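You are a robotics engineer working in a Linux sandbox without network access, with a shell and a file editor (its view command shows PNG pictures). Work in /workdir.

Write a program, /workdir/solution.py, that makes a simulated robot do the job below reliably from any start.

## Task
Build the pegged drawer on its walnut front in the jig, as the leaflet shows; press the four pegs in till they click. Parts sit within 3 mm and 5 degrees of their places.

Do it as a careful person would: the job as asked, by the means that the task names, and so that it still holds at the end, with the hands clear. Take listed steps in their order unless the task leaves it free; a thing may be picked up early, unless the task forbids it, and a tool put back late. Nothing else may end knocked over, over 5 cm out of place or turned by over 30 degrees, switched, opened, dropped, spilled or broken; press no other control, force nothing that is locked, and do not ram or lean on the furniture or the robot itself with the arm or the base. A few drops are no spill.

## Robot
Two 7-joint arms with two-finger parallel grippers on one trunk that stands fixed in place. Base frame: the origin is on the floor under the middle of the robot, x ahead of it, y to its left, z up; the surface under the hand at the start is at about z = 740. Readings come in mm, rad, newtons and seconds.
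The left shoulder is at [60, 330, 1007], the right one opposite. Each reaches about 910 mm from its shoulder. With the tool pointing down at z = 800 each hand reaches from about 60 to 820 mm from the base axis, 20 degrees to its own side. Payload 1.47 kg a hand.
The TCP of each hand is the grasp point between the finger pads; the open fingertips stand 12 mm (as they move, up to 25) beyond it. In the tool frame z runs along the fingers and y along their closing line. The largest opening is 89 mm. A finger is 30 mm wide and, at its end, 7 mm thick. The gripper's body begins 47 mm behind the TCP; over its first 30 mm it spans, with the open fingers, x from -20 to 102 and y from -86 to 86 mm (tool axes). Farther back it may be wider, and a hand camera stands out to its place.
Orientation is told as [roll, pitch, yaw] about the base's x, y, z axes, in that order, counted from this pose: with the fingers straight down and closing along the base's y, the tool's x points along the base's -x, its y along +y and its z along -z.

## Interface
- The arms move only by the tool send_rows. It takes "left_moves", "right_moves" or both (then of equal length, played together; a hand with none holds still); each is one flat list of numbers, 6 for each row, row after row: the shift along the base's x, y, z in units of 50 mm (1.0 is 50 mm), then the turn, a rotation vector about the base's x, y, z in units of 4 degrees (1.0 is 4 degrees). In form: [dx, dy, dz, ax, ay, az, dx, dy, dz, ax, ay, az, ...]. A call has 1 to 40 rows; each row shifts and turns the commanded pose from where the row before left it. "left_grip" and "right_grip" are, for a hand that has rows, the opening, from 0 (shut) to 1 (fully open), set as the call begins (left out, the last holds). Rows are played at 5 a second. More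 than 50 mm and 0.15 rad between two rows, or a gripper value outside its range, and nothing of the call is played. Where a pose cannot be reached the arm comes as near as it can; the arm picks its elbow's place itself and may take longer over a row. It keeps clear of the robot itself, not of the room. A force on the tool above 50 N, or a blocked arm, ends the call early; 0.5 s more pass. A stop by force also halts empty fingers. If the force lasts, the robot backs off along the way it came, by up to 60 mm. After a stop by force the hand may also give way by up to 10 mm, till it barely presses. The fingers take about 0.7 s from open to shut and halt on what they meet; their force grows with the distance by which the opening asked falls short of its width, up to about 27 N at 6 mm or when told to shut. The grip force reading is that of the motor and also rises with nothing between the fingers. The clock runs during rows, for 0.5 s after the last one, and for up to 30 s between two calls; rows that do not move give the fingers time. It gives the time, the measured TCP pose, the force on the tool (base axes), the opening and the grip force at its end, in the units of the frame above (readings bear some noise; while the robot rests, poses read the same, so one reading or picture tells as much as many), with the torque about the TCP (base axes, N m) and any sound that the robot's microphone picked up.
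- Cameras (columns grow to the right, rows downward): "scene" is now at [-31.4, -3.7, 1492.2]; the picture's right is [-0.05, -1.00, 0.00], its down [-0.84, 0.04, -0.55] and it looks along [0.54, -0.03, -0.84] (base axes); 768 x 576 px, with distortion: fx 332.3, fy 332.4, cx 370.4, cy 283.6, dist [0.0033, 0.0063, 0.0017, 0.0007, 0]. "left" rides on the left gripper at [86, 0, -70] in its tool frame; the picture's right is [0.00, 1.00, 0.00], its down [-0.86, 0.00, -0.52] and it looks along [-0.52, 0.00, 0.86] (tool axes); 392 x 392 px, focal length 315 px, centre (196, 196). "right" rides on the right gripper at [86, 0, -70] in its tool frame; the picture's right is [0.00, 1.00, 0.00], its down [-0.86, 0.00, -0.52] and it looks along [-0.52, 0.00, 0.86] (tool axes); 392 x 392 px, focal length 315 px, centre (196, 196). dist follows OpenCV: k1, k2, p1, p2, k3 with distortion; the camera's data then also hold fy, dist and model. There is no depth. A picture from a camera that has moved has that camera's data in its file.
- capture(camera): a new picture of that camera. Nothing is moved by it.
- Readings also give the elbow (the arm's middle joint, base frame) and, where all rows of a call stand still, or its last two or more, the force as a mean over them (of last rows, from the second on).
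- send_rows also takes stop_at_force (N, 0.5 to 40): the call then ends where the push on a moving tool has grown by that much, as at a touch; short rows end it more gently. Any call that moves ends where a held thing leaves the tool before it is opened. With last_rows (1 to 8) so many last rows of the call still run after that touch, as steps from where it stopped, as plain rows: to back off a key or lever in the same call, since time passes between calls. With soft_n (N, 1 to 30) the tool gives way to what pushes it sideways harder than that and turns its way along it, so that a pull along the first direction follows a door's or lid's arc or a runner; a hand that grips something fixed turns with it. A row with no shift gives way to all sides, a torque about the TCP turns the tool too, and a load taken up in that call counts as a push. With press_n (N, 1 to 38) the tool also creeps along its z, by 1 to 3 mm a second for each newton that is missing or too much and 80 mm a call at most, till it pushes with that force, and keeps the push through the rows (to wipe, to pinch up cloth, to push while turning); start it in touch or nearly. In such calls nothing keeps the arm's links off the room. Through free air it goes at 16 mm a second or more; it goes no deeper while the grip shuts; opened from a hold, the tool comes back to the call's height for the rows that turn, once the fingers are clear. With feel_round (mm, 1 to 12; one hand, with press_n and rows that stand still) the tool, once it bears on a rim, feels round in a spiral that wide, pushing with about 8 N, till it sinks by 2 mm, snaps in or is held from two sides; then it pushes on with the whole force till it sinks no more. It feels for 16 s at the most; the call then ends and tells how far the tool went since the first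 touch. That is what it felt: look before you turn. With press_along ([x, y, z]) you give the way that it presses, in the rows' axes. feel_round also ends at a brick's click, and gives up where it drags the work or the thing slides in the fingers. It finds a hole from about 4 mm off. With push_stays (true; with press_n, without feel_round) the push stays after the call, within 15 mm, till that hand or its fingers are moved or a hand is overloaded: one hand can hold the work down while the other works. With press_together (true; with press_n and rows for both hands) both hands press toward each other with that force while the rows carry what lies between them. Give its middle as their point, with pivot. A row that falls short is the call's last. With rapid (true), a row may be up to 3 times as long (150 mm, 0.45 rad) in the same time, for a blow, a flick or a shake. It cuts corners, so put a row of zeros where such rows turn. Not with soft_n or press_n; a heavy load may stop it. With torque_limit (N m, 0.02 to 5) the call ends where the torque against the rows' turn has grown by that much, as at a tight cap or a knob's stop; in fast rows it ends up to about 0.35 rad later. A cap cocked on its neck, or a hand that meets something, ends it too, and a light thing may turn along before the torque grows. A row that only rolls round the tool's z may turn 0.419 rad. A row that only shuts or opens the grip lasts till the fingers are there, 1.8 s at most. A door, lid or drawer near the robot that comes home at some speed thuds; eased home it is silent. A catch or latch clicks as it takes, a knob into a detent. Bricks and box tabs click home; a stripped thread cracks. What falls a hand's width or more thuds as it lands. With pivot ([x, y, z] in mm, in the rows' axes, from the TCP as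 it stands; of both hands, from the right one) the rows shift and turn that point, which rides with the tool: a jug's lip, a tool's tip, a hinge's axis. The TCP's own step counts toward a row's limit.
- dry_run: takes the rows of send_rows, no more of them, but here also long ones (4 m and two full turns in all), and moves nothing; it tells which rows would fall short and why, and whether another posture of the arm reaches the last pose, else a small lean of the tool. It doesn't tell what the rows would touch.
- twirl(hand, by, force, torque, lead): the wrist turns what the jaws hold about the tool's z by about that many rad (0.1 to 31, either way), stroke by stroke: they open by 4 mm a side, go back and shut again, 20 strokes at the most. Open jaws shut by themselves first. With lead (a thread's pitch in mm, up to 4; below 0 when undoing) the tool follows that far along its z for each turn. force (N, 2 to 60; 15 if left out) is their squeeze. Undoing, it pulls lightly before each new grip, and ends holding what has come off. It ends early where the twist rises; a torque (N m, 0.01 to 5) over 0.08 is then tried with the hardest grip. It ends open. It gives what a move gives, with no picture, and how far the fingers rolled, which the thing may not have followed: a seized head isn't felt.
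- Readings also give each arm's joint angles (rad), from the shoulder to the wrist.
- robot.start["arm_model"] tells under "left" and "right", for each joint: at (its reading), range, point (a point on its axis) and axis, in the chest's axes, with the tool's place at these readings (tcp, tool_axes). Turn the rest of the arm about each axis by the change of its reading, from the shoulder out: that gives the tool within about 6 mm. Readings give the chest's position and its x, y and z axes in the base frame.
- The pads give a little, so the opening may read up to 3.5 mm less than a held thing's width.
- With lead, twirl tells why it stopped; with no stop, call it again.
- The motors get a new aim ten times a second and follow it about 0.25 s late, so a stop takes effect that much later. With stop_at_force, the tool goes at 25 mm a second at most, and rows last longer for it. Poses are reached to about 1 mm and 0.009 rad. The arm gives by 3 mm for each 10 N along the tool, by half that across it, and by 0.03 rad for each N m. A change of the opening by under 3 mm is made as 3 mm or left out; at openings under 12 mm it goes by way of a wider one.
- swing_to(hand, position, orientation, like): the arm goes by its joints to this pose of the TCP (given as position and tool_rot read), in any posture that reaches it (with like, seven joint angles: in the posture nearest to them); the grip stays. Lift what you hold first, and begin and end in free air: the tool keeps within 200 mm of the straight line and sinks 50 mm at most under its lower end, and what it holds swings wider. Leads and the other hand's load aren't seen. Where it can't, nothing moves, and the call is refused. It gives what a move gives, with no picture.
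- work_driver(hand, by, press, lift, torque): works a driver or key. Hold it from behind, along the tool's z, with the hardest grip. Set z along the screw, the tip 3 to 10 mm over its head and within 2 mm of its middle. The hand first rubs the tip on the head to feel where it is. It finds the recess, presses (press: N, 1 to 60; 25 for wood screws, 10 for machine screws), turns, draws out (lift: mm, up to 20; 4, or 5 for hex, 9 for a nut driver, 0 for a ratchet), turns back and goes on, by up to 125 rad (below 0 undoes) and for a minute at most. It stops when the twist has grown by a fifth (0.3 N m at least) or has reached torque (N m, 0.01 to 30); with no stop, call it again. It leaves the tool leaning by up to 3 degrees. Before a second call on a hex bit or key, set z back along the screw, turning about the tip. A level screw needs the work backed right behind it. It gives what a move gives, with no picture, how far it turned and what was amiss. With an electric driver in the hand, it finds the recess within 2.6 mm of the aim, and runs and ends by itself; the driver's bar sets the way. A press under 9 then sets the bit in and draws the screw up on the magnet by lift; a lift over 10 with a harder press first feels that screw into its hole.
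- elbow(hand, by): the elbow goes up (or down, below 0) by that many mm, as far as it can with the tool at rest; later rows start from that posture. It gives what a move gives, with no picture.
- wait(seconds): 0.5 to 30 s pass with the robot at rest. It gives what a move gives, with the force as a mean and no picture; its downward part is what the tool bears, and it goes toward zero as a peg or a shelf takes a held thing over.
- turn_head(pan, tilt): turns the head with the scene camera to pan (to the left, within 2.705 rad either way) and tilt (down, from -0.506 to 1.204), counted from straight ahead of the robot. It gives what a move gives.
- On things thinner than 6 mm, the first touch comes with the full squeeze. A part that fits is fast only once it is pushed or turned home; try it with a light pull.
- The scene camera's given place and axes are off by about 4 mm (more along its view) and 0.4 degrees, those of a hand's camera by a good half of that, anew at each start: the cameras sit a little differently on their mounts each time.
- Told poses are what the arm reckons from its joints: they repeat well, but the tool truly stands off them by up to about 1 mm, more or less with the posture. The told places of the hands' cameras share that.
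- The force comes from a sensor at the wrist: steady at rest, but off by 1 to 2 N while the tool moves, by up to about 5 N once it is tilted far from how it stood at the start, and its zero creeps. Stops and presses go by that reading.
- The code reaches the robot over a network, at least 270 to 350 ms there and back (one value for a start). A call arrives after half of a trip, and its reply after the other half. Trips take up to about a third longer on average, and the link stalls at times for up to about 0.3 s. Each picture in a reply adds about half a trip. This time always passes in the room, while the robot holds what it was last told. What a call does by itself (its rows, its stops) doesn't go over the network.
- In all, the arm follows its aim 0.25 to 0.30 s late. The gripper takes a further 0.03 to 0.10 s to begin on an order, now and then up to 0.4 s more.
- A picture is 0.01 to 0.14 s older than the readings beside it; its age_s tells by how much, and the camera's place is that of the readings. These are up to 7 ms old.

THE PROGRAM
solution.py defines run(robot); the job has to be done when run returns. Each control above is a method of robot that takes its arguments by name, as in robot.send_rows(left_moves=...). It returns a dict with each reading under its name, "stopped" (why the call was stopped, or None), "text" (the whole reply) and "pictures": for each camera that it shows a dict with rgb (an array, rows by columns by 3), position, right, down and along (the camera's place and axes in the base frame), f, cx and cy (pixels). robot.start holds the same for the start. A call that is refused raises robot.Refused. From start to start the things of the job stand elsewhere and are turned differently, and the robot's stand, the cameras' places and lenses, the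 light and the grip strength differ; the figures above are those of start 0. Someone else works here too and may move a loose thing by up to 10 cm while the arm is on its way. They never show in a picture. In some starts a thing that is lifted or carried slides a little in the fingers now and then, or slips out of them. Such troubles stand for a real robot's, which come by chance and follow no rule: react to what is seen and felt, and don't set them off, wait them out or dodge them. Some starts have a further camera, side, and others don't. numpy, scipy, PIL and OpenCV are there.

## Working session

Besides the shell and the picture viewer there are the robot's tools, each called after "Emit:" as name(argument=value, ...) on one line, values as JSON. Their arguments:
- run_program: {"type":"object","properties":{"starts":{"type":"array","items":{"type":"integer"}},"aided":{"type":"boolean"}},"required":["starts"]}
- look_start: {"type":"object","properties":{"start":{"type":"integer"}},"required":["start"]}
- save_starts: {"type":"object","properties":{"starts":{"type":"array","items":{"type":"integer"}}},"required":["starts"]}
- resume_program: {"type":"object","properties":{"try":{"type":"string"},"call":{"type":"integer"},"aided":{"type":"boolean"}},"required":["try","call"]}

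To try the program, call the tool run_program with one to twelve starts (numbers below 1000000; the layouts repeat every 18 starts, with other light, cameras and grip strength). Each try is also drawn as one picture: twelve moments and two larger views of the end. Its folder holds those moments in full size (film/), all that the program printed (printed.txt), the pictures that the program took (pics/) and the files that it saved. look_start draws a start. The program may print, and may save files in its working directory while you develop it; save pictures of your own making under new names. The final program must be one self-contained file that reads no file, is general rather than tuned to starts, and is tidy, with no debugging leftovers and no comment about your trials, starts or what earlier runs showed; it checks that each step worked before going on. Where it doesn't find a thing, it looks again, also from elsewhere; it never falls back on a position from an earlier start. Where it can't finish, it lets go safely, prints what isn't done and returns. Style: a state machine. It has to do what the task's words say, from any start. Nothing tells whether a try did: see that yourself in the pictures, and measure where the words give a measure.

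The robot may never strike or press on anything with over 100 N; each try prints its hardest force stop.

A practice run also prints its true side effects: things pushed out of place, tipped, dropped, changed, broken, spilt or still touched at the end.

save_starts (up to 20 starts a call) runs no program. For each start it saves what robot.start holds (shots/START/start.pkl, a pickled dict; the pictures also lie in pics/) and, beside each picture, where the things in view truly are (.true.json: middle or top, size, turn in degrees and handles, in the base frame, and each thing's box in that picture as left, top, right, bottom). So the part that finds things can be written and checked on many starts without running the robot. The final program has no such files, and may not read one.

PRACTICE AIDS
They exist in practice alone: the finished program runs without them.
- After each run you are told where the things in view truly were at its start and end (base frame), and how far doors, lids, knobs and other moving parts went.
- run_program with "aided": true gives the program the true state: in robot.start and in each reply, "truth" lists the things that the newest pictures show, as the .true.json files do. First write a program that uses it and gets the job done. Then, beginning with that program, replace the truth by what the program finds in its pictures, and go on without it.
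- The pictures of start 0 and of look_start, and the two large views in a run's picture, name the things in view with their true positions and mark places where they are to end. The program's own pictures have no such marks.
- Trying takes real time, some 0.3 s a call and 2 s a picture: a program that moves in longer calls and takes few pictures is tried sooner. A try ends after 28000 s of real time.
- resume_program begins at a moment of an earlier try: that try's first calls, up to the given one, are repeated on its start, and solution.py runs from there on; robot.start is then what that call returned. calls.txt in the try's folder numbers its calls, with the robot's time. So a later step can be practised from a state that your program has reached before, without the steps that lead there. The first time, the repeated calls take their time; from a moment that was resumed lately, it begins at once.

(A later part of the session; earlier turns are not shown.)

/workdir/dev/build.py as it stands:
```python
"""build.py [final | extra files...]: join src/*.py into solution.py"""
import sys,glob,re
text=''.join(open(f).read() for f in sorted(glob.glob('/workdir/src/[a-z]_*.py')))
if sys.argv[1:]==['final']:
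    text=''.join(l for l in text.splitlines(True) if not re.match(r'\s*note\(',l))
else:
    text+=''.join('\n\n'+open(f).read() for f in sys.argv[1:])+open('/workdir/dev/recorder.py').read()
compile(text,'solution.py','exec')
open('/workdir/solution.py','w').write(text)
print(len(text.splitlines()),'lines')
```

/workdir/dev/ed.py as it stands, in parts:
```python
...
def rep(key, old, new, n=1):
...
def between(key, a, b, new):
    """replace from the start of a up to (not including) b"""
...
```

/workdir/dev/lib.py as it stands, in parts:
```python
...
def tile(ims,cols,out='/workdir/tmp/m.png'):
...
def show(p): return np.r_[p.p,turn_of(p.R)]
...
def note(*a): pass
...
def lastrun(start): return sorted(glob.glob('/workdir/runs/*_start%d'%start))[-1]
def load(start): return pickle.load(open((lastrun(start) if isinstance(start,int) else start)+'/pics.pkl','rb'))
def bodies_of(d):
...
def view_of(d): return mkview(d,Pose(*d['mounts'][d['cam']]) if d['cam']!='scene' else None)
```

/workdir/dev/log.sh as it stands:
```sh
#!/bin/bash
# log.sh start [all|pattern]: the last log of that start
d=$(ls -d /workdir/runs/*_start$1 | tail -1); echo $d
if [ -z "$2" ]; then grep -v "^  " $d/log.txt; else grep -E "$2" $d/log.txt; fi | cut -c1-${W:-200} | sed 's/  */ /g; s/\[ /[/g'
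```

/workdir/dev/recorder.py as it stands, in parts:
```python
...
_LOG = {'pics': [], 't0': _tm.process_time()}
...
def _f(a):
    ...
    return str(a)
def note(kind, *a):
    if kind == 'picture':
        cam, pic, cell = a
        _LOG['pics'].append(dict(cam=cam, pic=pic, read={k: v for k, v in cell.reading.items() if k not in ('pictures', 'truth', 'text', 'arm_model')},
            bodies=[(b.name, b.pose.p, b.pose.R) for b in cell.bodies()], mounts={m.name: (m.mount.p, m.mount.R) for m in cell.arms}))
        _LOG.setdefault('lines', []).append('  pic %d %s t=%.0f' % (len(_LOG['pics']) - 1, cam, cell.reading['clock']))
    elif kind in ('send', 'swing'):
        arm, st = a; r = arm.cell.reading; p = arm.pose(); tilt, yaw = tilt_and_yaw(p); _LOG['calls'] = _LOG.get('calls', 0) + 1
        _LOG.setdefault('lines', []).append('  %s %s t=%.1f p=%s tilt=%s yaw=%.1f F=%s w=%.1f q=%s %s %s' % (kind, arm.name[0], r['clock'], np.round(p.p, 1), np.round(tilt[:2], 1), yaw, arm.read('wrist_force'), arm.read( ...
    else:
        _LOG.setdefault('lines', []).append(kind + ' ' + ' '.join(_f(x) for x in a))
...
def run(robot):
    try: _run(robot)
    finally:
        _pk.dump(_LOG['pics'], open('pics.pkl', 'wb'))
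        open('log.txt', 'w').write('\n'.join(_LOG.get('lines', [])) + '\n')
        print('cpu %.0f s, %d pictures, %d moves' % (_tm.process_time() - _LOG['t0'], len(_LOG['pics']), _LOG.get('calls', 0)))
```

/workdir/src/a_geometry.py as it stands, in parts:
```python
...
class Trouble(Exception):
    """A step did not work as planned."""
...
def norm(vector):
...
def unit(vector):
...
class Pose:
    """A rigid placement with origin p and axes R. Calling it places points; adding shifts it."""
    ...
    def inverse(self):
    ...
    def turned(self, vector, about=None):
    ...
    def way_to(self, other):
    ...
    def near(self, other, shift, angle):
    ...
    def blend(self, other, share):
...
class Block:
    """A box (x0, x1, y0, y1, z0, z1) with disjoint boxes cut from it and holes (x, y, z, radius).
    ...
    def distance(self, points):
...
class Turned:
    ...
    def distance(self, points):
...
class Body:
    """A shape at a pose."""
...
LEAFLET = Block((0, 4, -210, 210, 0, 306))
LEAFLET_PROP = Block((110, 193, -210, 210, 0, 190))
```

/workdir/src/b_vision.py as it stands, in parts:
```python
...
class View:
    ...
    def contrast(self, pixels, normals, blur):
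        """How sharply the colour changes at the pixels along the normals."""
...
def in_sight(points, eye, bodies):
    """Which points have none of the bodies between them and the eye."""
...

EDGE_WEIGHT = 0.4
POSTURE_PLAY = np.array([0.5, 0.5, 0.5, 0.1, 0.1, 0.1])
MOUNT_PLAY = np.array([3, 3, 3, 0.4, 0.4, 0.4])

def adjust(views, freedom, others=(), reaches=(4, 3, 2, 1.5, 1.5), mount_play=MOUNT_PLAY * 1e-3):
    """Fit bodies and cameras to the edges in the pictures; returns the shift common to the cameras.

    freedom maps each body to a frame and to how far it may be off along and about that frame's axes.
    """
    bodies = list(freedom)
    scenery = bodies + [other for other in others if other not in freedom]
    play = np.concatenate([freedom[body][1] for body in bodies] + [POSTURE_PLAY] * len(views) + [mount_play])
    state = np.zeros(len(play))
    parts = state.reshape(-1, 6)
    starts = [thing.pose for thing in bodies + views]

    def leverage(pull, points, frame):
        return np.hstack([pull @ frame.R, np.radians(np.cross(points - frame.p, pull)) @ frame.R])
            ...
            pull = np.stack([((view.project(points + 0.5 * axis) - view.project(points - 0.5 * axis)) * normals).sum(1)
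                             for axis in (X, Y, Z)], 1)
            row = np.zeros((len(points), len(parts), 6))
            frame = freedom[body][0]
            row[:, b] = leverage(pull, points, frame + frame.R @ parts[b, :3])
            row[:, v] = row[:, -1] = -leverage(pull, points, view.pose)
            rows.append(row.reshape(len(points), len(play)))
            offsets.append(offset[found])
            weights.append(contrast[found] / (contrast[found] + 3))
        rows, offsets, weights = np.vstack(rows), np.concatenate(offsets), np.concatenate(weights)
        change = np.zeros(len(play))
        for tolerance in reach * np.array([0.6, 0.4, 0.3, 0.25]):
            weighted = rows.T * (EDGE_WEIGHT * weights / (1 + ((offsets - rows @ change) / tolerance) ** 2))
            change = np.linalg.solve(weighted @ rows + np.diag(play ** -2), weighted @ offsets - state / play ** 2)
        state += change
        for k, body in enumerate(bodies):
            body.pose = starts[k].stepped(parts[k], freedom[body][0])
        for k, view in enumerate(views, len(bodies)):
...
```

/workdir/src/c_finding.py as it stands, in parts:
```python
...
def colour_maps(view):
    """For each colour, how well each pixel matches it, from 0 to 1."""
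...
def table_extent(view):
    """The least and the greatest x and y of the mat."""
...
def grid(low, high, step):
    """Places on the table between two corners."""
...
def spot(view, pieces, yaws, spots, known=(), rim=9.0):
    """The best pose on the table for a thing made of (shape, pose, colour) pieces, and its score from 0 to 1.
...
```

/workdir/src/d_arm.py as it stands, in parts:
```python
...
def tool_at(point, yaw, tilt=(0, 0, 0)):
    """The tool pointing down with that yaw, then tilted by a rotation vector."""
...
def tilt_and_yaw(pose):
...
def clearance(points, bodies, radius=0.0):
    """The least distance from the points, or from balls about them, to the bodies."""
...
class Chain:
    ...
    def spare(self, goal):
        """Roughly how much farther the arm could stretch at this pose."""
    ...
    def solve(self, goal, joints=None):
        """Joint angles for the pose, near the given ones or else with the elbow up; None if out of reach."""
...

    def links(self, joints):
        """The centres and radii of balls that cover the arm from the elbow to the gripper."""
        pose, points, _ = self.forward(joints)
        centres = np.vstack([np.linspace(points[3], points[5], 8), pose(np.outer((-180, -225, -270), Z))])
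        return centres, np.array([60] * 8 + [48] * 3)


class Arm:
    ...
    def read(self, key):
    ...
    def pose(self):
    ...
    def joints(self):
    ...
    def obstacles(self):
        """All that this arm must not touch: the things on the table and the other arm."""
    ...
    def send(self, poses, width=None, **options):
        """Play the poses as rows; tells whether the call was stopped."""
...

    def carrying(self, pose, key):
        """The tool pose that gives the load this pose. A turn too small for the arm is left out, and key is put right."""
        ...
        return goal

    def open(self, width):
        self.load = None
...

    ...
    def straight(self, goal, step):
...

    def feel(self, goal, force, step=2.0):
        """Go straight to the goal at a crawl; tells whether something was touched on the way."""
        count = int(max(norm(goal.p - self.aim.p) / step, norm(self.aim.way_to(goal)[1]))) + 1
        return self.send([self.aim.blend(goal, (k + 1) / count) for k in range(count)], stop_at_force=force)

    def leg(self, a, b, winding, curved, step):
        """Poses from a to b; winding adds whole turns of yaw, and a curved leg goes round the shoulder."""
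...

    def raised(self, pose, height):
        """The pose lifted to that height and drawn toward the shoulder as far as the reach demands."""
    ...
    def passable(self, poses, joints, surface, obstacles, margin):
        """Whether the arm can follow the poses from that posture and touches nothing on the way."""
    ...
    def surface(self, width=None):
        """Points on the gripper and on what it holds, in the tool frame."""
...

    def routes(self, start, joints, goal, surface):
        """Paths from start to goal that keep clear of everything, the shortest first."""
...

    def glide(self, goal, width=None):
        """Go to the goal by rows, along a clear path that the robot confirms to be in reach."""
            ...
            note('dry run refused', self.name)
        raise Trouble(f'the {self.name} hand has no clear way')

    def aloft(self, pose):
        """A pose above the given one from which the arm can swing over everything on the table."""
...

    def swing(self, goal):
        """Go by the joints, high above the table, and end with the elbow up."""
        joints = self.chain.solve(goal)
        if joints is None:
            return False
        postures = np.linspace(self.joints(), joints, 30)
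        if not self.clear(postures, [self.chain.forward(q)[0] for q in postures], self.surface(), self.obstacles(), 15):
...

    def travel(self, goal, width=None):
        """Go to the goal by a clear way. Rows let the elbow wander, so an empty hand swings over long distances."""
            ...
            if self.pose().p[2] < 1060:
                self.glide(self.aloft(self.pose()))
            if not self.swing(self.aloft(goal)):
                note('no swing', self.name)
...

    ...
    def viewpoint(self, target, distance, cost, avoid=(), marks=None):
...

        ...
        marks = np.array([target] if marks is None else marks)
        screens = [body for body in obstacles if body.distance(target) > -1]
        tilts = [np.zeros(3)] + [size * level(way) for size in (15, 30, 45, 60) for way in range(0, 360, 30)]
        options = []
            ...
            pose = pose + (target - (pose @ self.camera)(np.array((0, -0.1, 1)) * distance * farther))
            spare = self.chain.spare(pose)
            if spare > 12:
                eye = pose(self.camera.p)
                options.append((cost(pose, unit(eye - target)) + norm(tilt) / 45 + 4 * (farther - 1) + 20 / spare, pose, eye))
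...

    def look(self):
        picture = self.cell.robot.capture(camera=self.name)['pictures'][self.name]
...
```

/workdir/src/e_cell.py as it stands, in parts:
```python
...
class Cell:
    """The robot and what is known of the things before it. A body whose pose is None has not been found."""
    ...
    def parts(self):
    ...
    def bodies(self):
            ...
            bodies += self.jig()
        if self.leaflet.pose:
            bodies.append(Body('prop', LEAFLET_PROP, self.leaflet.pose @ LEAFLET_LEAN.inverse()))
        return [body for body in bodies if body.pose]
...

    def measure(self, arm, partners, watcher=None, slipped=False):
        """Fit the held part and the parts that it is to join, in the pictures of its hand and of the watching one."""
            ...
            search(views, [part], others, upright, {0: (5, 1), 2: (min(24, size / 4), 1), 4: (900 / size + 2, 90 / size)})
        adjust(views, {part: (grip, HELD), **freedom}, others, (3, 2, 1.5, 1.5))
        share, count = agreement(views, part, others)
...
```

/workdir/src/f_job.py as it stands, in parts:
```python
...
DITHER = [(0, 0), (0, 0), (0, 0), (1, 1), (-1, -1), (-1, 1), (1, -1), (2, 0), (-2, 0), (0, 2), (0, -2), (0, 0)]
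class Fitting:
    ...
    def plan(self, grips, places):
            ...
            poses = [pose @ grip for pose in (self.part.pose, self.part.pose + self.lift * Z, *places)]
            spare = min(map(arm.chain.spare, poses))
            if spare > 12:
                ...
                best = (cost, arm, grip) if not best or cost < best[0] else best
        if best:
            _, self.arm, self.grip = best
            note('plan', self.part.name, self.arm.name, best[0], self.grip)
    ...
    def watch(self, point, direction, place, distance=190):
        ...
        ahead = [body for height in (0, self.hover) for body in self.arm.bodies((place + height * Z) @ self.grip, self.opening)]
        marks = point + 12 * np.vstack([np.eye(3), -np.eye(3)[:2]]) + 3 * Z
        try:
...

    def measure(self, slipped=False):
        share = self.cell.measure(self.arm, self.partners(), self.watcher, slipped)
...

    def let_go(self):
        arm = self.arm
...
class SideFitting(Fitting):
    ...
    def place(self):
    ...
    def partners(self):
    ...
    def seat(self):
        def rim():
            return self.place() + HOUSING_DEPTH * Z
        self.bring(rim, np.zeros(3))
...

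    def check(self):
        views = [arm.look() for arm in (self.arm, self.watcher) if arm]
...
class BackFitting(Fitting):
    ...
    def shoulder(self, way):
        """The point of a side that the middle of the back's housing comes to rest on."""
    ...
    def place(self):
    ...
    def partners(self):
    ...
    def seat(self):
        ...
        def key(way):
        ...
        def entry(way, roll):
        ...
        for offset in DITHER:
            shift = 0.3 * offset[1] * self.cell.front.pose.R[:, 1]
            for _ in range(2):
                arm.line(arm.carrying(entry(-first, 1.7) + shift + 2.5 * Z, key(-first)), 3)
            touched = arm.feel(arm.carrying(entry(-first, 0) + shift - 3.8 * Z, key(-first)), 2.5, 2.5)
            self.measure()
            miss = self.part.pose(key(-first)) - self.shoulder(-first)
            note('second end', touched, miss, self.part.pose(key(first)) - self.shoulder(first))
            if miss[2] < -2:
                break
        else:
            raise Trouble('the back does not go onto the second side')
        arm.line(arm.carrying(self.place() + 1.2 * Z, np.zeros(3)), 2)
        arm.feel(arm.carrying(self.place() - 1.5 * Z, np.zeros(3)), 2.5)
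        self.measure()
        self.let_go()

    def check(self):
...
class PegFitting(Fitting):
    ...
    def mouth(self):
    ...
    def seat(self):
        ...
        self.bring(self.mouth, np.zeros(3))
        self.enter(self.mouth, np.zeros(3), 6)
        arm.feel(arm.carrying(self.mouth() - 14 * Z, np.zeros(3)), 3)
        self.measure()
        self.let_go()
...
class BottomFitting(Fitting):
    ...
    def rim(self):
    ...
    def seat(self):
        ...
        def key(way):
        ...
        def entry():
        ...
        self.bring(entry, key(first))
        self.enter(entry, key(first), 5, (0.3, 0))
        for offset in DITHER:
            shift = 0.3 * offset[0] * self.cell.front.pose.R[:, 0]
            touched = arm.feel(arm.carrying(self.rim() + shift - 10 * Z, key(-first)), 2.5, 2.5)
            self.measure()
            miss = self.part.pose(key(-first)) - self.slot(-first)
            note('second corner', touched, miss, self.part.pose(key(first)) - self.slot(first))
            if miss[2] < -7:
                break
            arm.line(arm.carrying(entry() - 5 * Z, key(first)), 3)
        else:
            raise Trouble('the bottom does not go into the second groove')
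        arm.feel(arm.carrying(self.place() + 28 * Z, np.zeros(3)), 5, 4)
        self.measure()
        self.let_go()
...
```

```bash
cd /workdir; cat > tmp/e.py <<'E'
import sys; sys.path.insert(0,'/workdir/dev')
from ed import *
rep('b','EDGE_WEIGHT = 0.4\nPOSTURE_PLAY = np.array([0.5, 0.5, 0.5, 0.1, 0.1, 0.1])','EDGE_WEIGHT = 0.6\nPOSTURE_PLAY = np.array([0.7, 0.7, 0.7, 0.12, 0.12, 0.12])')
rep('b','mount_play=MOUNT_PLAY * 1e-3):','mount_play=MOUNT_PLAY * 1e-3, focus=None):')
rep('b','''frame's axes.
    """''','''frame's axes.
    Edges near the point focus count most.
    """''')
rep('b','''            weights.append(contrast[found] / (contrast[found] + 3))
''','''            nearness = 1.0 if focus is None else 0.25 + 3 / (1 + (norm(points - focus) / 40) ** 2)
            weights.append(nearness * contrast[found] / (contrast[found] + 3))
''')
between('d','    def carrying(self','    def open(','''    def carrying(self, pose):
        """The tool pose that gives the load this pose."""
        return pose @ self.grasp.inverse()

''')
rep('d','''    def feel(self, goal, force, step=2.0):''','''    def settle(self, goal):
        """Come down onto a near goal in free air. The arm ignores tiny steps, so the last ones are large."""
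        self.send(self.straight(goal + 5 * Z, 5) + [goal + 5 * Z, goal + 2.5 * Z, goal])
        self.aim = self.aim.blend(self.pose(), 0.35)

    def steps(self, goal, step=2.5):
        """Poses at even steps to the goal."""
        shift, rotation = self.aim.way_to(goal)
        count = max(1, int(max(norm(shift) / step, norm(rotation))))
        return [self.aim.blend(goal, (k + 1) / count) for k in range(count)]

    def feel(self, goal, force, step=2.5):''')
between('d','        count = int(max(norm(goal.p - self.aim.p) / step','    def leg(','''        return self.send(self.steps(goal, step), stop_at_force=force)

    def feel_round(self, radius, force):
        """Press down and feel in a spiral for a hole."""
        self.send([self.aim] * 2, press_n=force, press_along=[0, 0, -1], feel_round=radius)
        note('felt', self.cell.reading['stopped'])
        self.aim = self.pose()

''')
rep('e','def measure(self, arm, partners, watcher=None, slipped=False):','def measure(self, arm, partners, watcher, focus, slipped):')
rep('e','''**freedom}, others, (3, 2, 1.5, 1.5))''','''**freedom}, others, (3, 2, 1.5, 1.5), focus=focus)''')
between('f','    def measure(self, slipped','    def let_go(','''    def measure(self, key, slipped=False):
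        """See how the part sits in the fingers, most exactly near its key point."""
        share = self.cell.measure(self.arm, self.partners(), self.watcher, self.part.pose(key), slipped)
        if share < 0.45:
            if slipped:
                raise Trouble(f'cannot see how the {self.part.name} sits in the fingers')
            self.measure(key, True)

    def bring(self, pose, key):
        """Carry the part over the pose given by the function, see how it hangs, and come down to just above."""
        self.arm.travel((pose() + self.hover * Z) @ self.grip)
        self.measure(key, slipped=True)
        self.arm.settle(self.arm.carrying(pose() + 4 * Z))
        self.measure(key)

    def enter(self, pose, key, depth, dither=(0.3, 0.3)):
        """Lower the key point by depth below the pose where it meets the rim; if it catches, lift, aim anew and retry."""
        arm = self.arm
        for offset in DITHER:
            shift = self.cell.front.pose.R @ np.append(np.multiply(offset, dither), 0)
            arm.settle(arm.carrying(pose() + shift + 2.5 * Z))
            arm.send(arm.steps(arm.carrying(pose() + shift - depth * Z)))
            self.measure(key)
            miss = self.part.pose(key) - pose()(key)
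            note('enter', self.part.name, miss, arm.read('wrist_force'))
            if miss[2] < -0.55 * depth:
                return
            arm.send(arm.steps(arm.aim + (depth + 2.5) * Z))
            self.measure(key)
        raise Trouble(f'the {self.part.name} does not go in')

''')
between('f','''        def rim():
            return self.place() + HOUSING''','    def check(','''        arm, foot = self.arm, np.zeros(3)
        for _ in range(3):
            self.bring(lambda: self.place() + HOUSING_DEPTH * Z, foot)
            arm.settle(arm.carrying(self.place() + (HOUSING_DEPTH + 3) * Z))
            arm.feel(arm.carrying(self.place() - 2 * Z), 5)
            if self.part.pose.p[2] > self.place().p[2] + 3:
                arm.feel_round(3, 10)
            self.measure(foot)
            note('side', self.place().inverse() @ self.part.pose)
            if self.part.pose.p[2] < self.place().p[2] + 2.5:
                return self.let_go()
        raise Trouble(f'the {self.part.name} does not go into its housing')

''')
between('f','''            shift = 0.3 * offset[1] * self.cell.front.pose.R[:, 1]''','    def check(','''            shift = 0.3 * offset[1] * self.cell.front.pose.R[:, 1]
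            arm.send(arm.steps(arm.carrying(entry(-first, 1.7) + shift + 2.5 * Z)))
            arm.send(arm.steps(arm.carrying(entry(-first, 0) + shift - 3.8 * Z), 1.5))
            self.measure(key(-first))
            miss = self.part.pose(key(-first)) - self.shoulder(-first)
            note('second end', miss, self.part.pose(key(first)) - self.shoulder(first), arm.read('wrist_force'))
            if miss[2] < -2:
                break
        else:
            raise Trouble('the back does not go onto the second side')
        arm.send(arm.steps(arm.carrying(self.place() + 1.2 * Z)))
        arm.send(arm.steps(arm.carrying(self.place() - 1 * Z)))
        self.measure(np.zeros(3))
        self.let_go()

''')
rep('f','''self.mouth() - 14 * Z, np.zeros(3)), 3)
        self.measure()''','''self.mouth() - 14 * Z), 5)
        self.measure(np.zeros(3))''')
rep('f','self.enter(self.mouth, np.zeros(3), 6)','self.enter(self.mouth, np.zeros(3), 4)')
rep('f','self.enter(entry, key(first), 5, (0.3, 0))','self.enter(entry, key(first), 4, (0.3, 0))')
rep('f','''shift - 10 * Z, key(-first)), 2.5, 2.5)
            self.measure()''','''shift - 7 * Z), 4)
            self.measure(key(-first))''')
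rep('f','if miss[2] < -7:','if miss[2] < -5:')
rep('f','arm.carrying(entry() - 5 * Z, key(first))','arm.carrying(entry() - 4 * Z)')
rep('f','''self.place() + 28 * Z, np.zeros(3)), 5, 4)
        self.measure()''','''self.place() + 28 * Z), 6, 4)
        self.measure(np.zeros(3))''')
E
python3 tmp/e.py && python3 dev/build.py; grep -n "carrying" src/f_job.py | grep -c key
```

```text
1618 lines
0
```

Emit:
run_program(starts=[10])

```text
start 10: the program ran to its end; ended at 143 s after 57 calls; force stops 0; side effects: dr right is still touched; picture: runs/018_start10/film.png
truly, at the start (base frame, mm): left maple side middle [465.0, 265.0, 832.0], turned -90.0 degrees; right maple side middle [465.0, 195.0, 831.0], turned -90.0 degrees; housed maple back middle [349.0, -430.0, 748.0], turned -127.0 degrees; sliding plywood bottom middle [478.0, -360.0, 835.0], turned -90.0 degrees; button peg middle [330.0, 284.0, 763.0], turned -90.0 degrees; button peg middle [330.0, 248.0, 763.0], turned -90.0 degrees; button peg middle [330.0, 212.0, 763.0], turned -90.0 degrees; button peg middle [330.0, 176.0, 763.0], turned -90.0 degrees; leaflet middle [694.0, 199.0, 873.0], turned -81.0 degrees; grooved drawer front middle [430.0, -50.0, 761.0], turned -90.0 degrees
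truly, at the end (base frame, mm): left maple side middle [465.0, 265.0, 832.0], turned -90.0 degrees; right maple side middle [465.0, 195.0, 886.0], turned -90.0 degrees; housed maple back middle [349.0, -430.0, 748.0], turned -127.0 degrees; sliding plywood bottom middle [478.0, -360.0, 835.0], turned -90.0 degrees; button peg middle [330.0, 284.0, 763.0], turned -90.0 degrees; button peg middle [330.0, 248.0, 763.0], turned -90.0 degrees; button peg middle [330.0, 212.0, 763.0], turned -90.0 degrees; button peg middle [330.0, 176.0, 763.0], turned -90.0 degrees; grooved drawer front middle [430.0, -50.0, 761.0], turned -90.0 degrees; leaflet middle [694.0, 199.0, 873.0], turned -81.0 degrees
stopped: the left hand has no clear way
cpu 30 s, 12 pictures, 28 moves
```

```bash
cd /workdir; W=200 dev/log.sh 10 | tail -n +14
```

```text
refit leaflet [604.65 187.46 739.95 -1.98 29.83 8.25] 0.89 255
refit side stand [465.56 228.88 740.38 0.04 -0.13 -0.37] 0.74 229
refit right side [465.23 194.06 746.49 0.13 -0.36 -0.51] 0.76 190
plan right side left 0.68 [0. 0. 146. 180. -0. 0.]
refit right side [466.73 194.15 746.39 0.08 -0.46 -0.1 ] 0.90 241
```

```bash
cd /workdir; python3 - <<'E'
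p='dev/recorder.py'; s=open(p).read()
s=s.replace("    elif kind in ('send', 'swing'):","""    elif kind == 'stuck':
        arm, goal = a; cell = arm.cell
        _LOG.setdefault('stuck', []).append(dict(arm=arm.name, goal=(goal.p, goal.R), read={k: v for k, v in cell.reading.items() if k != 'pictures'}, start=cell.robot.start,
            bodies=[(k, b.pose.p, b.pose.R) for k, b in enumerate(_all(cell)) if b.pose], load=[(_all(cell).index(m.load), m.grasp.p, m.grasp.R) if m.load else None for m in cell.arms]))
        _LOG.setdefault('lines', []).append('stuck %s %s' % (arm.name, _f(goal)))
    elif kind in ('send', 'swing'):""")
s=s.replace("def note(kind","def _all(c): return [c.front, c.side_stand, c.bottom_stand, c.rack, c.leaflet, *c.parts()]\ndef note(kind")
s=s.replace("        open('log.txt'","        _pk.dump(_LOG.get('stuck', []), open('stuck.pkl', 'wb'))\n        open('log.txt'")
open(p,'w').write(s)
E
cat >> dev/lib.py <<'E'
def _all(c): return [c.front, c.side_stand, c.bottom_stand, c.rack, c.leaflet, *c.parts()]
def stuck(start,i=-1):
    d=pickle.load(open(lastrun(start)+'/stuck.pkl','rb'))[i]
    class Rb: start=d['start']
    c=Cell(Rb()); c.reading=d['read']
    for k,p,R in d['bodies']: _all(c)[k].pose=Pose(p,R)
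    for m,l in zip(c.arms,d['load']):
        m.aim=m.pose()
        if l: m.load,m.grasp=_all(c)[l[0]],Pose(l[1],l[2])
    return c,c.arms[d['arm']=='right'],Pose(*d['goal'])
def why(arm,poses,surface=None):
    q=arm.joints(); obs=arm.obstacles(); surface=arm.surface() if surface is None else surface
    for p in poses:
        q=arm.chain.solve(p,q)
        if q is None: print(p.p,'no ik',arm.chain.spare(p)); return
        ce,ra=arm.chain.links(q)
        print(p.p,q,min((round((b.distance(p(surface))).min(),1),b.name) for b in obs),min((round((b.distance(ce)-ra).min(),1),b.name) for b in obs))
E
python3 - <<'E'
import sys; sys.path.insert(0,'/workdir/dev')
from ed import *
rep('d',"""        raise Trouble(f'the {self.name} hand has no clear way')""","""        note('stuck', self, goal)
        raise Trouble(f'the {self.name} hand has no clear way')""")
E
python3 dev/build.py; W=200 dev/log.sh 10 . | tail -14
```

```text
1626 lines
refit side stand [465.56 228.88 740.38 0.04 -0.13 -0.37] 0.74 229
refit right side [465.23 194.06 746.49 0.13 -0.36 -0.51] 0.76 190
plan right side left 0.68 [0. 0. 146. 180. -0. 0.]
 swing r t=108.2 p=[361.7 -154.3 1069.5] tilt=[-0. -30.2] yaw=99.9 F=[-0.3, 0.3, -0.1] w=88.7 q=[0.7 -0.8 0. 2.6 -0.4 1. 2.2] 
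 send r t=125.2 p=[363. -154.4 842.3] tilt=[0.3 -44.8] yaw=100.1 F=[-0.5, 0.2, -0.3] w=88.7 q=[1.3 -0.4 -0.7 2.9 -1.8 0.7 -2.7] 
 send l t=127.0 p=[398.5 208. 1069.6] tilt=[-7.5 -12.9] yaw=20.1 F=[0.0, -0.4, -0.3] w=88.7 q=[0.3 -0.6 -0. 2.4 0. 1.1 -2.5] 
 swing l t=131.2 p=[464. 193.3 1070.5] tilt=[0.1 -0.2] yaw=179.3 F=[-0.1, -0.2, -0.2] w=88.7 q=[0.3 -0.2 0.1 1.9 0. 1.4 0.3] 
 send l t=133.4 p=[464.2 194.1 946.9] tilt=[0.1 -0.6] yaw=179.5 F=[0.1, -0.4, 0.0] w=35.5 q=[0.3 -0.1 0.1 2.2 0. 1. 0.3] 
 pic 11 left t=133
refit right side [466.73 194.15 746.39 0.08 -0.46 -0.1 ] 0.90 241
 send l t=135.0 p=[464.8 194.4 947.1] tilt=[0.1 -0.6] yaw=-180.0 F=[-0.1, -0.3, -0.1] w=35.5 q=[0.3 -0.1 0.1 2.2 0. 1. 0.3] 
 send l t=138.4 p=[465.5 194. 891.9] tilt=[0.1 -0.6] yaw=-180.0 F=[-0.1, -0.3, -0.3] w=35.5 q=[0.3 -0. 0.1 2.3 -0. 0.9 0.3] 
 send l t=140.2 p=[465.4 194.1 892. ] tilt=[0.1 -0.6] yaw=-180.0 F=[-0.1, -0.1, -0.2] w=14.8 q=[0.3 -0. 0.1 2.3 -0. 0.9 0.3] 
 send l t=143.3 p=[465.3 194.9 946.5] tilt=[0.1 -0.7] yaw=-180.0 F=[-0.1, -0.3, -1.3] w=14.8 q=[0.3 -0.1 0.1 2.2 0. 1. 0.3] 
```

Emit:
run_program(starts=[10])

```text
start 10: the program ran to its end; ended at 142 s after 57 calls; force stops 0; side effects: dr right is still touched; picture: runs/019_start10/film.png
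truly, at the start (base frame, mm): left maple side middle [465.0, 265.0, 832.0], turned -90.0 degrees; right maple side middle [465.0, 195.0, 831.0], turned -90.0 degrees; housed maple back middle [349.0, -430.0, 748.0], turned -127.0 degrees; sliding plywood bottom middle [478.0, -360.0, 835.0], turned -90.0 degrees; button peg middle [330.0, 284.0, 763.0], turned -90.0 degrees; button peg middle [330.0, 248.0, 763.0], turned -90.0 degrees; button peg middle [330.0, 212.0, 763.0], turned -90.0 degrees; button peg middle [330.0, 176.0, 763.0], turned -90.0 degrees; leaflet middle [694.0, 199.0, 873.0], turned -81.0 degrees; grooved drawer front middle [430.0, -50.0, 761.0], turned -90.0 degrees
truly, at the end (base frame, mm): left maple side middle [465.0, 265.0, 832.0], turned -90.0 degrees; right maple side middle [465.0, 195.0, 887.0], turned -90.0 degrees; housed maple back middle [349.0, -430.0, 748.0], turned -127.0 degrees; sliding plywood bottom middle [478.0, -360.0, 835.0], turned -90.0 degrees; button peg middle [330.0, 284.0, 763.0], turned -90.0 degrees; button peg middle [330.0, 248.0, 763.0], turned -90.0 degrees; button peg middle [330.0, 212.0, 763.0], turned -90.0 degrees; button peg middle [330.0, 176.0, 763.0], turned -90.0 degrees; grooved drawer front middle [430.0, -50.0, 761.0], turned -90.0 degrees; leaflet middle [694.0, 199.0, 873.0], turned -81.0 degrees
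stopped: the left hand has no clear way
cpu 29 s, 12 pictures, 28 moves
```

```bash
cd /workdir; cat > tmp/a.py <<'E'
exec(open('/workdir/dev/lib.py').read())
c,arm,goal=stuck(10); print(show(goal), arm.chain.limits.T)
why(arm,arm.leg(arm.aim,goal,0,False,80))
E
python3 tmp/a.py | sed 's/  */ /g; s/np.float64//g'
```

```text
[ 434.26 -158.31 946.77 -180. 0.55 0. ] [[-3.05 -2.02 -3.05 -0.05 -3.05 -1.66 -3.05]
 [ 3.05 2.06 3.05 3.16 3.05 3.11 3.05]]
[463.57 177.13 948.03] [ 0.29 -0.11 0.08 2.21 0. 1.03 0.36] ((31.3), 'side stand') ((177.5), 'left side')
[459.29 128.16 947.85] [ 0.38 -0.05 0.09 2.16 -0. 1.04 0.46] ((44.2), 'side stand') ((199.1), 'left side')
[453.11 57.41 947.58] [ 0.5 0.05 0.11 2.04 -0.01 1.05 0.61] ((30.5), 'front') ((203.9), 'arm base')
[446.25 -21.12 947.29] [ 0.62 0.19 0.13 1.86 -0.03 1.09 0.75] ((30.2), 'front') ((163.7), 'right')
[440.07 -91.87 947.02] [ 0.72 0.35 0.14 1.65 -0.05 1.15 0.87] ((28.8), 'right') ((137.0), 'right')
[ 435.79 -140.84 946.84] [ 0.79 0.47 0.14 1.47 -0.07 1.2 0.93] ((-2.0), 'right') ((113.1), 'right')
[ 434.26 -158.31 946.77] [ 0.81 0.52 0.15 1.4 -0.08 1.23 0.96] ((0.3), 'right') ((105.2), 'right')
```

```bash
cd /workdir; cat > tmp/e.py <<'E'
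import sys; sys.path.insert(0,'/workdir/dev')
from ed import *
rep('d','''    def swing(self, goal):
        """Go by the joints, high above the table, and end with the elbow up."""
        joints = self.chain.solve(goal)
''','''    def swing(self, goal, like):
        """Go by the joints, high above the table, and end in a posture like the given one."""
        joints = self.chain.solve(goal, like)
''')
rep('d','self.swing(self.aloft(goal)):','self.swing(self.aloft(goal), joints):')
rep('d','''    def links(self, joints):''','''    def strain(self, pose):
        """A cost for a pose that bends the arm to near its limits."""
        joints = self.solve(pose)
        if joints is None:
            return np.inf
        return 25 / self.spare(pose) + 3 * (abs(joints) - (9, 9, 0.5, 2.5, 1.2, 2.4, 2.5)).clip(0).sum() + 3 * max(0, 0.5 - joints[5])

    def links(self, joints):''')
between('d','''            spare = self.chain.spare(pose)
            if spare > 12:
                eye''','    def look(','''            if self.chain.spare(pose) > 12:
                options.append((cost(pose, unit(pose(self.camera.p) - target)) + norm(tilt) / 45 + 4 * (farther - 1), pose))
        best, least = None, np.inf
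        for price, pose in sorted(options, key=lambda option: option[0])[:800]:
            if price < least and in_sight(marks, pose(self.camera.p), screens).mean() >= 0.5:
                price += self.chain.strain(pose)
                if price < least and self.room(pose, OPEN, obstacles) > 20:
                    best, least = pose, price
        if best is None:
            raise Trouble(f'the {self.name} hand cannot get a view')
        return best

''')
rep('d','''        screens = [body for body in obstacles if body.distance(target) > -1]
''','''        screens = [body for body in obstacles if body.distance(target) > -1 and body.name != 'path']
''')
rep('f','''        marks = point + 12''','''        ahead += [Body('path', self.part.shape, place + height * Z) for height in (0, self.hover)]
        marks = point + 12''')
between('f','''            spare = min(map(arm.chain.spare, poses))''','        if best:\n','''            if min(map(arm.chain.spare, poses)) > 12:
                options.append((cost, arm, grip, poses))
        best = None
        for cost, arm, grip, poses in sorted(options, key=lambda option: option[0]):
            if best and cost > best[0]:
                break
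            cost += max(map(arm.chain.strain, poses))
            if cost < (best[0] if best else np.inf):
                room = min(arm.room(pose, self.opening, obstacles) for pose in [poses[0] @ Pose(-25 * Z), *poses])
                if room > 1.5 and (not best or cost + 4 / room < best[0]):
                    best = cost + 4 / room, arm, grip
''')
E
python3 tmp/e.py && python3 dev/build.py
```

```text
1636 lines
```

Emit:
run_program(starts=[10])

```text
start 10: the program ran to its end; ended at 237 s after 111 calls; force stops 0; side effects: none; picture: runs/020_start10/film.png
truly, at the start (base frame, mm): left maple side middle [465.0, 265.0, 832.0], turned -90.0 degrees; right maple side middle [465.0, 195.0, 831.0], turned -90.0 degrees; housed maple back middle [349.0, -430.0, 748.0], turned -127.0 degrees; sliding plywood bottom middle [478.0, -360.0, 835.0], turned -90.0 degrees; button peg middle [330.0, 284.0, 763.0], turned -90.0 degrees; button peg middle [330.0, 248.0, 763.0], turned -90.0 degrees; button peg middle [330.0, 212.0, 763.0], turned -90.0 degrees; button peg middle [330.0, 176.0, 763.0], turned -90.0 degrees; leaflet middle [694.0, 199.0, 873.0], turned -81.0 degrees; grooved drawer front middle [430.0, -50.0, 761.0], turned -90.0 degrees
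truly, at the end (base frame, mm): left maple side middle [435.0, 58.0, 847.0], turned -90.0 degrees; right maple side middle [434.0, -158.0, 846.0], turned -90.0 degrees; housed maple back middle [349.0, -430.0, 748.0], turned -127.0 degrees; sliding plywood bottom middle [478.0, -360.0, 835.0], turned -90.0 degrees; button peg middle [330.0, 284.0, 763.0], turned -90.0 degrees; button peg middle [330.0, 248.0, 763.0], turned -90.0 degrees; button peg middle [330.0, 212.0, 763.0], turned -90.0 degrees; button peg middle [330.0, 176.0, 763.0], turned -90.0 degrees; grooved drawer front middle [430.0, -50.0, 761.0], turned -90.0 degrees; leaflet middle [694.0, 199.0, 873.0], turned -81.0 degrees
stopped: the right hand has no clear way
cpu 35 s, 30 pictures, 54 moves
```

```bash
cd /workdir; W=200 dev/log.sh 10 | tail -n +17
```

```text
plan right side left 0.61 [0. 0. 146. 180. -0. 0.]
refit right side [466.28 194.67 746.55 0.15 -0.28 -0.17] 0.89 246
measure right side [432.56 -158.78 801.25 0.11 0.08 0.06] 0.82 522 in hand moved [-2.09 -0.18 0.31 -0.01 0.19 0.15]
measure right side [434.5 -158.03 774.81 0.19 0.18 -0.34] 0.82 562 in hand moved [0.04 -0.26 0.26 -0.04 0.11 0.11]
measure right side [434.58 -157.9 762.61 0.34 0.14 -0.38] 0.85 518 in hand moved [0.47 0.09 0.6 0.1 -0.05 -0.04]
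side [0.19 0.44 0.63 0.34 0.14 -0.04]
refit right side [434.86 -157.66 761.83 0.18 -0.05 -0.52] 0.89 567
checked True
refit side stand [464.74 229.78 741.48 0.01 -0.2 -0.28] 0.80 251
refit left side [463.78 264.01 747.41 0.18 -0.05 -0.47] 0.76 212
plan left side left 0.16 [0. 0. 146. 180. -0. 0.]
no swing right
refit left side [466.04 264.56 747. 0.11 -0.21 -0.16] 0.86 238
measure left side [435.92 55.49 801.5 -0.33 0.11 0.04] 0.87 631 in hand moved [0.31 -0.37 0.6 -0.16 -0. 0.13]
measure left side [434.86 56.06 774.63 0.05 0.13 -0.55] 0.79 717 in hand moved [-0.85 -1.09 0.13 -0.07 0.13 -0.07]
measure left side [435.91 56.82 762.83 0.14 0.13 -0.67] 0.84 679 in hand moved [0.55 0.26 0.29 0.08 0. -0.12]
side [0.23 0.16 0.84 0.14 0.13 -0.32]
refit left side [436.98 57.25 761.95 0.2 -0.22 -0.74] 0.91 665
checked True
stuck right [338. 44.1 1070. -99.52 118.52 -26.47]
```

```bash
cd /workdir; W=200 dev/log.sh 10 "^  s[a-z]* r|no swing" | tail -6; cat > tmp/a.py <<'E'
exec(open('/workdir/dev/lib.py').read())
c,arm,goal=stuck(10); print(show(goal),arm.joints(),arm.pose().p,tilt_and_yaw(arm.pose()))
why(arm,[arm.aim]+arm.leg(arm.aim,goal,0,False,60))
E
python3 tmp/a.py | sed 's/  */ /g; s/np.float64//g'
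```

```text
 swing r t=95.4 p=[150.1 -710.6 1107.1] tilt=[0.1 0.2] yaw=99.8 F=[0.0, 0.3, -0.3] w=88.7 q=[-1.3 -0.3 -0. 1.9 -0. 1.5 0.1] 
 swing r t=111.4 p=[397.4 -290.9 1069.6] tilt=[30.1 0.1] yaw=-0.0 F=[-0.1, 0.3, -0.4] w=88.7 q=[-0.2 -0.4 0. 2.2 0.5 1.5 2.8] 
 send r t=114.0 p=[396.6 -291.5 903.3] tilt=[44.8 -0. ] yaw=0.0 F=[-0.6, 0.7, -0.1] w=88.7 q=[-0.2 -0.2 -0.1 2.5 0.8 1.2 2.4] 
 send r t=170.5 p=[396.1 -291.9 1070.5] tilt=[29.9 -0.2] yaw=0.0 F=[-0.5, 0.6, -0.1] w=88.7 q=[-0.3 -0.4 0. 2.2 0.5 1.5 2.8] 
no swing right
 send r t=193.1 p=[338.1 44.1 865.9] tilt=[0.3 -45. ] yaw=80.0 F=[-0.8, 0.6, -0.3] w=88.7 q=[0.8 0.1 0.4 2.4 -1.3 0.8 -2.3] 
[ 338. 44.1 1070. -99.52 118.52 -26.47] [ 0.79 0.06 0.38 2.43 -1.28 0.76 -2.34] [338. 44.1 865.9] (array([ 0.28, -44.99, 0. ]), (80.03993185127432))
[338. 44.1 865.9] [ 0.79 0.06 0.38 2.43 -1.28 0.76 -2.34] ((23.1), 'left side') ((140.4), 'arm base')
[338. 44.1 879.57] [ 0.78 0.02 0.37 2.43 -1.22 0.75 -2.42] ((22.6), 'left side') ((143.8), 'arm base')
[338. 44.1 916.92] [ 0.77 -0.08 0.37 2.42 -1.02 0.74 -2.63] ((23.1), 'left side') ((155.8), 'arm base')
[338. 44.1 967.95] [ 0.76 -0.18 0.37 2.37 -0.77 0.79 -2.9 ] ((57.9), 'left side') ((159.7), 'left')
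[ 338. 44.1 1018.97] no ik 268.08533224828955
```

```bash
cd /workdir; cat > tmp/e.py <<'E'
import sys; sys.path.insert(0,'/workdir/dev')
from ed import *
between('d','    def routes(self','    def glide(','''    def detours(self, start, goal):
        """Lists of poses to pass between start and goal: none, then over the top, then at random."""
        top = max(start.p[2], goal.p[2])
        yield []
        for height in [top, top + 40] + [height for height in (980, 1040, 1100, 1170) if height > top + 60]:
            yield [self.raised(start, height), self.raised(goal, height)]
        chance = np.random.default_rng(0)
        for _ in range(60):
            via = start.blend(goal, chance.random()).turned(chance.normal(0, (12, 12, 40))) + chance.normal((0, 0, 60), 70)
            first, last = (chance.choice([pose @ Pose(-reach * Z), pose + reach * Z])
                           for pose, reach in zip((start, goal), chance.uniform(0, 120, 2)))
            yield [first, self.raised(via, TABLE + 100), last]

    def routes(self, start, joints, goal, surface):
        """Paths from start to goal that keep clear of everything, the simplest first."""
        obstacles = self.obstacles()
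        margin = min(10.0, *(clearance(pose(surface), obstacles) - 1.5 for pose in (start, goal)))
        step = 40 if self.load is None else 22
        for vias in self.detours(start, goal):
            marks = [start, *vias, goal]
            for curved, winding in itertools.product((False, True), (0, 1, -1)) if len(vias) < 3 else [(False, 0)]:
                main = len(vias) // 2
                poses = [pose for k, (a, b) in enumerate(zip(marks, marks[1:])) if k == main or not a.near(b, 0.1, 0.1)
                         for pose in self.leg(a, b, winding * (k == main), curved and k == main, step)]
                if self.passable([start] + poses, joints, surface, obstacles, margin):
                    yield poses

''')
between('d','    def aloft(self','        postures = np.linspace(self.joints()','''    def aloft(self, pose, joints):
        """A pose above the given one from which the arm can swing over everything on the table, and its posture."""
        tilt, yaw = tilt_and_yaw(pose)
        for twist in (0, 25, -25, 50, -50, 80, -80):
            above = self.raised(tool_at(pose.p, yaw + twist, tilt * min(1, 30 / max(norm(tilt), 1))), 1070)
            posture = self.chain.solve(above, joints)
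            if posture is not None and abs(posture[6]) < 2.75:
                return above, posture
        return pose, joints

    def swing(self, goal, joints):
        """Go by the joints to a pose and posture, if the way is clear; tells whether it was."""
''')
rep('d','self.glide(self.aloft(self.pose()))','self.glide(self.aloft(self.pose(), self.joints())[0])')
rep('d','self.swing(self.aloft(goal), joints):','self.swing(*self.aloft(goal, joints)):')
E
python3 tmp/e.py && python3 dev/build.py
```

```text
1651 lines
```

Emit:
run_program(starts=[10])

```text
start 10: the program ran to its end; ended at 262 s after 122 calls; force stops 0; side effects: none; picture: runs/021_start10/film.png
truly, at the start (base frame, mm): left maple side middle [465.0, 265.0, 832.0], turned -90.0 degrees; right maple side middle [465.0, 195.0, 831.0], turned -90.0 degrees; housed maple back middle [349.0, -430.0, 748.0], turned -127.0 degrees; sliding plywood bottom middle [478.0, -360.0, 835.0], turned -90.0 degrees; button peg middle [330.0, 284.0, 763.0], turned -90.0 degrees; button peg middle [330.0, 248.0, 763.0], turned -90.0 degrees; button peg middle [330.0, 212.0, 763.0], turned -90.0 degrees; button peg middle [330.0, 176.0, 763.0], turned -90.0 degrees; leaflet middle [694.0, 199.0, 873.0], turned -81.0 degrees; grooved drawer front middle [430.0, -50.0, 761.0], turned -90.0 degrees
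truly, at the end (base frame, mm): left maple side middle [434.0, 57.0, 847.0], turned -90.0 degrees; right maple side middle [435.0, -158.0, 846.0], turned -90.0 degrees; housed maple back middle [349.0, -430.0, 748.0], turned -127.0 degrees; sliding plywood bottom middle [478.0, -360.0, 835.0], turned -90.0 degrees; button peg middle [330.0, 284.0, 763.0], turned -90.0 degrees; button peg middle [330.0, 248.0, 763.0], turned -90.0 degrees; button peg middle [330.0, 212.0, 763.0], turned -90.0 degrees; button peg middle [330.0, 176.0, 763.0], turned -90.0 degrees; leaflet middle [694.0, 199.0, 873.0], turned -81.0 degrees
stopped: cannot see the holes of the back
cpu 39 s, 32 pictures, 63 moves
```

```bash
cd /workdir; W=200 dev/log.sh 10 | sed -n '/spot back/,$p'
```

```text
spot back [904.05 -137.51 740. 0. 0. 176. ] 0.73
refit back [906.57 -134.88 754.98 -0. 0.01 179.71] 0.41 327
refit back [906.58 -134.66 754.96 -0. 0.01 179.71] 0.42 324
refit back [906.59 -133.64 754.96 0. 0. -0.29] 0.40 328
back holes [np.float64(0.15476190476190477), np.float64(0.08333333333333333)]
```

```bash
cd /workdir; cat > tmp/a.py <<'E'
exec(open('/workdir/dev/lib.py').read())
P=load(10); d=P[30]; v=view_of(d); print(d['cam'],table_extent(v))
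B=bodies_of(d)
im=v.image[:,:,::-1].astype(np.uint8).copy()
m=colour_maps(v); cm=np.dstack([m['walnut'],m['mat'],m['maple']])*255
tile([im[130:500],cm.astype(np.uint8)[130:500]],1)
print(spot(v,LOOKS['back'],np.arange(0,180,4),grid((250,-520),(450,-350),5),B)[1])
E
python3 tmp/a.py
```

```text
scene [[ 197.63 -700.94]
 [ 901.38  617.94]]
0.68587977
```

View /workdir/tmp/m.png

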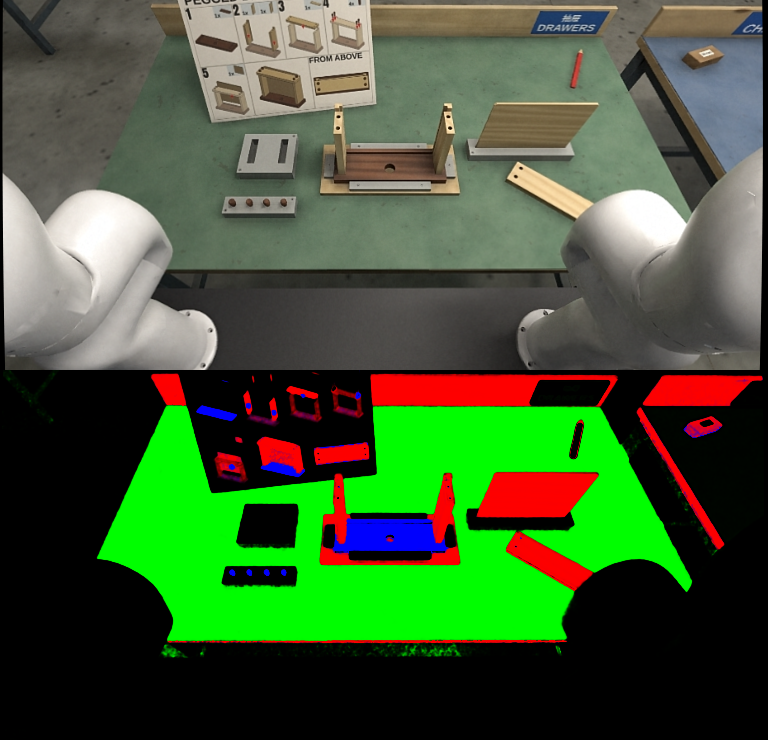

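```bash
cd /workdir; cat > tmp/e.py <<'E'
import sys; sys.path.insert(0,'/workdir/dev')
from ed import *
rep('a','LEAFLET_PROP =','RAIL = Block((-4, 30, -700, 700, 0, 110))\nLEAFLET_PROP =')
rep('e','''        if self.leaflet.pose:
            bodies.append(Body('prop\'''','''        if self.extent is not None:
            bodies.append(Body('rail', RAIL, Pose((self.extent[1, 0], self.extent[:, 1].mean(), TABLE))))
        if self.leaflet.pose:
            bodies.append(Body('prop\'''')
E
python3 tmp/e.py && python3 dev/build.py; cat > tmp/a.py <<'E'
exec(open('/workdir/dev/lib.py').read())
P=load(10); d=P[30]; v=view_of(d)
for px in [(450,135),(450,164),(600,135),(600,164)]:
    r=v.ray(px); print(v.pose.p+r*(901-v.pose.p[0])/r[0])
E
python3 tmp/a.py
```

```text
1654 lines
[ 901.   -225.63  849.07]
[ 901.   -243.04  750.24]
[ 901.   -645.36  848.55]
[ 901.   -695.47  749.59]
```

Emit:
run_program(starts=[10])

```text
start 10: the program ran to its end; ended at 263 s after 120 calls; force stops 0; side effects: none; picture: runs/022_start10/film.png
truly, at the start (base frame, mm): left maple side middle [465.0, 265.0, 832.0], turned -90.0 degrees; right maple side middle [465.0, 195.0, 831.0], turned -90.0 degrees; housed maple back middle [349.0, -430.0, 748.0], turned -127.0 degrees; sliding plywood bottom middle [478.0, -360.0, 835.0], turned -90.0 degrees; button peg middle [330.0, 284.0, 763.0], turned -90.0 degrees; button peg middle [330.0, 248.0, 763.0], turned -90.0 degrees; button peg middle [330.0, 212.0, 763.0], turned -90.0 degrees; button peg middle [330.0, 176.0, 763.0], turned -90.0 degrees; leaflet middle [694.0, 199.0, 873.0], turned -81.0 degrees; grooved drawer front middle [430.0, -50.0, 761.0], turned -90.0 degrees
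truly, at the end (base frame, mm): left maple side middle [435.0, 57.0, 847.0], turned -90.0 degrees; right maple side middle [435.0, -158.0, 846.0], turned -90.0 degrees; housed maple back middle [349.0, -430.0, 748.0], turned -127.0 degrees; sliding plywood bottom middle [478.0, -360.0, 835.0], turned -90.0 degrees; button peg middle [330.0, 284.0, 763.0], turned -90.0 degrees; button peg middle [330.0, 248.0, 763.0], turned -90.0 degrees; button peg middle [330.0, 212.0, 763.0], turned -90.0 degrees; button peg middle [330.0, 176.0, 763.0], turned -90.0 degrees; grooved drawer front middle [430.0, -50.0, 761.0], turned -90.0 degrees
stopped: cannot see the holes of the back
cpu 40 s, 32 pictures, 61 moves
```

```bash
cd /workdir; W=200 dev/log.sh 10 | sed -n '/spot back/,$p'
```

```text
spot back [409.12 -352.43 740. 0. 0. 144. ] 0.69
refit back [400.95 -360.53 754.86 -0.01 -0.03 142.55] 0.60 161
refit back [400.44 -361.5 754.67 -0.02 -0.06 142.56] 0.64 162
refit back [400.53 -361.46 754.79 -0.01 0. -37.5 ] 0.63 145
back holes [np.float64(0.2857142857142857), np.float64(0.25)]
```

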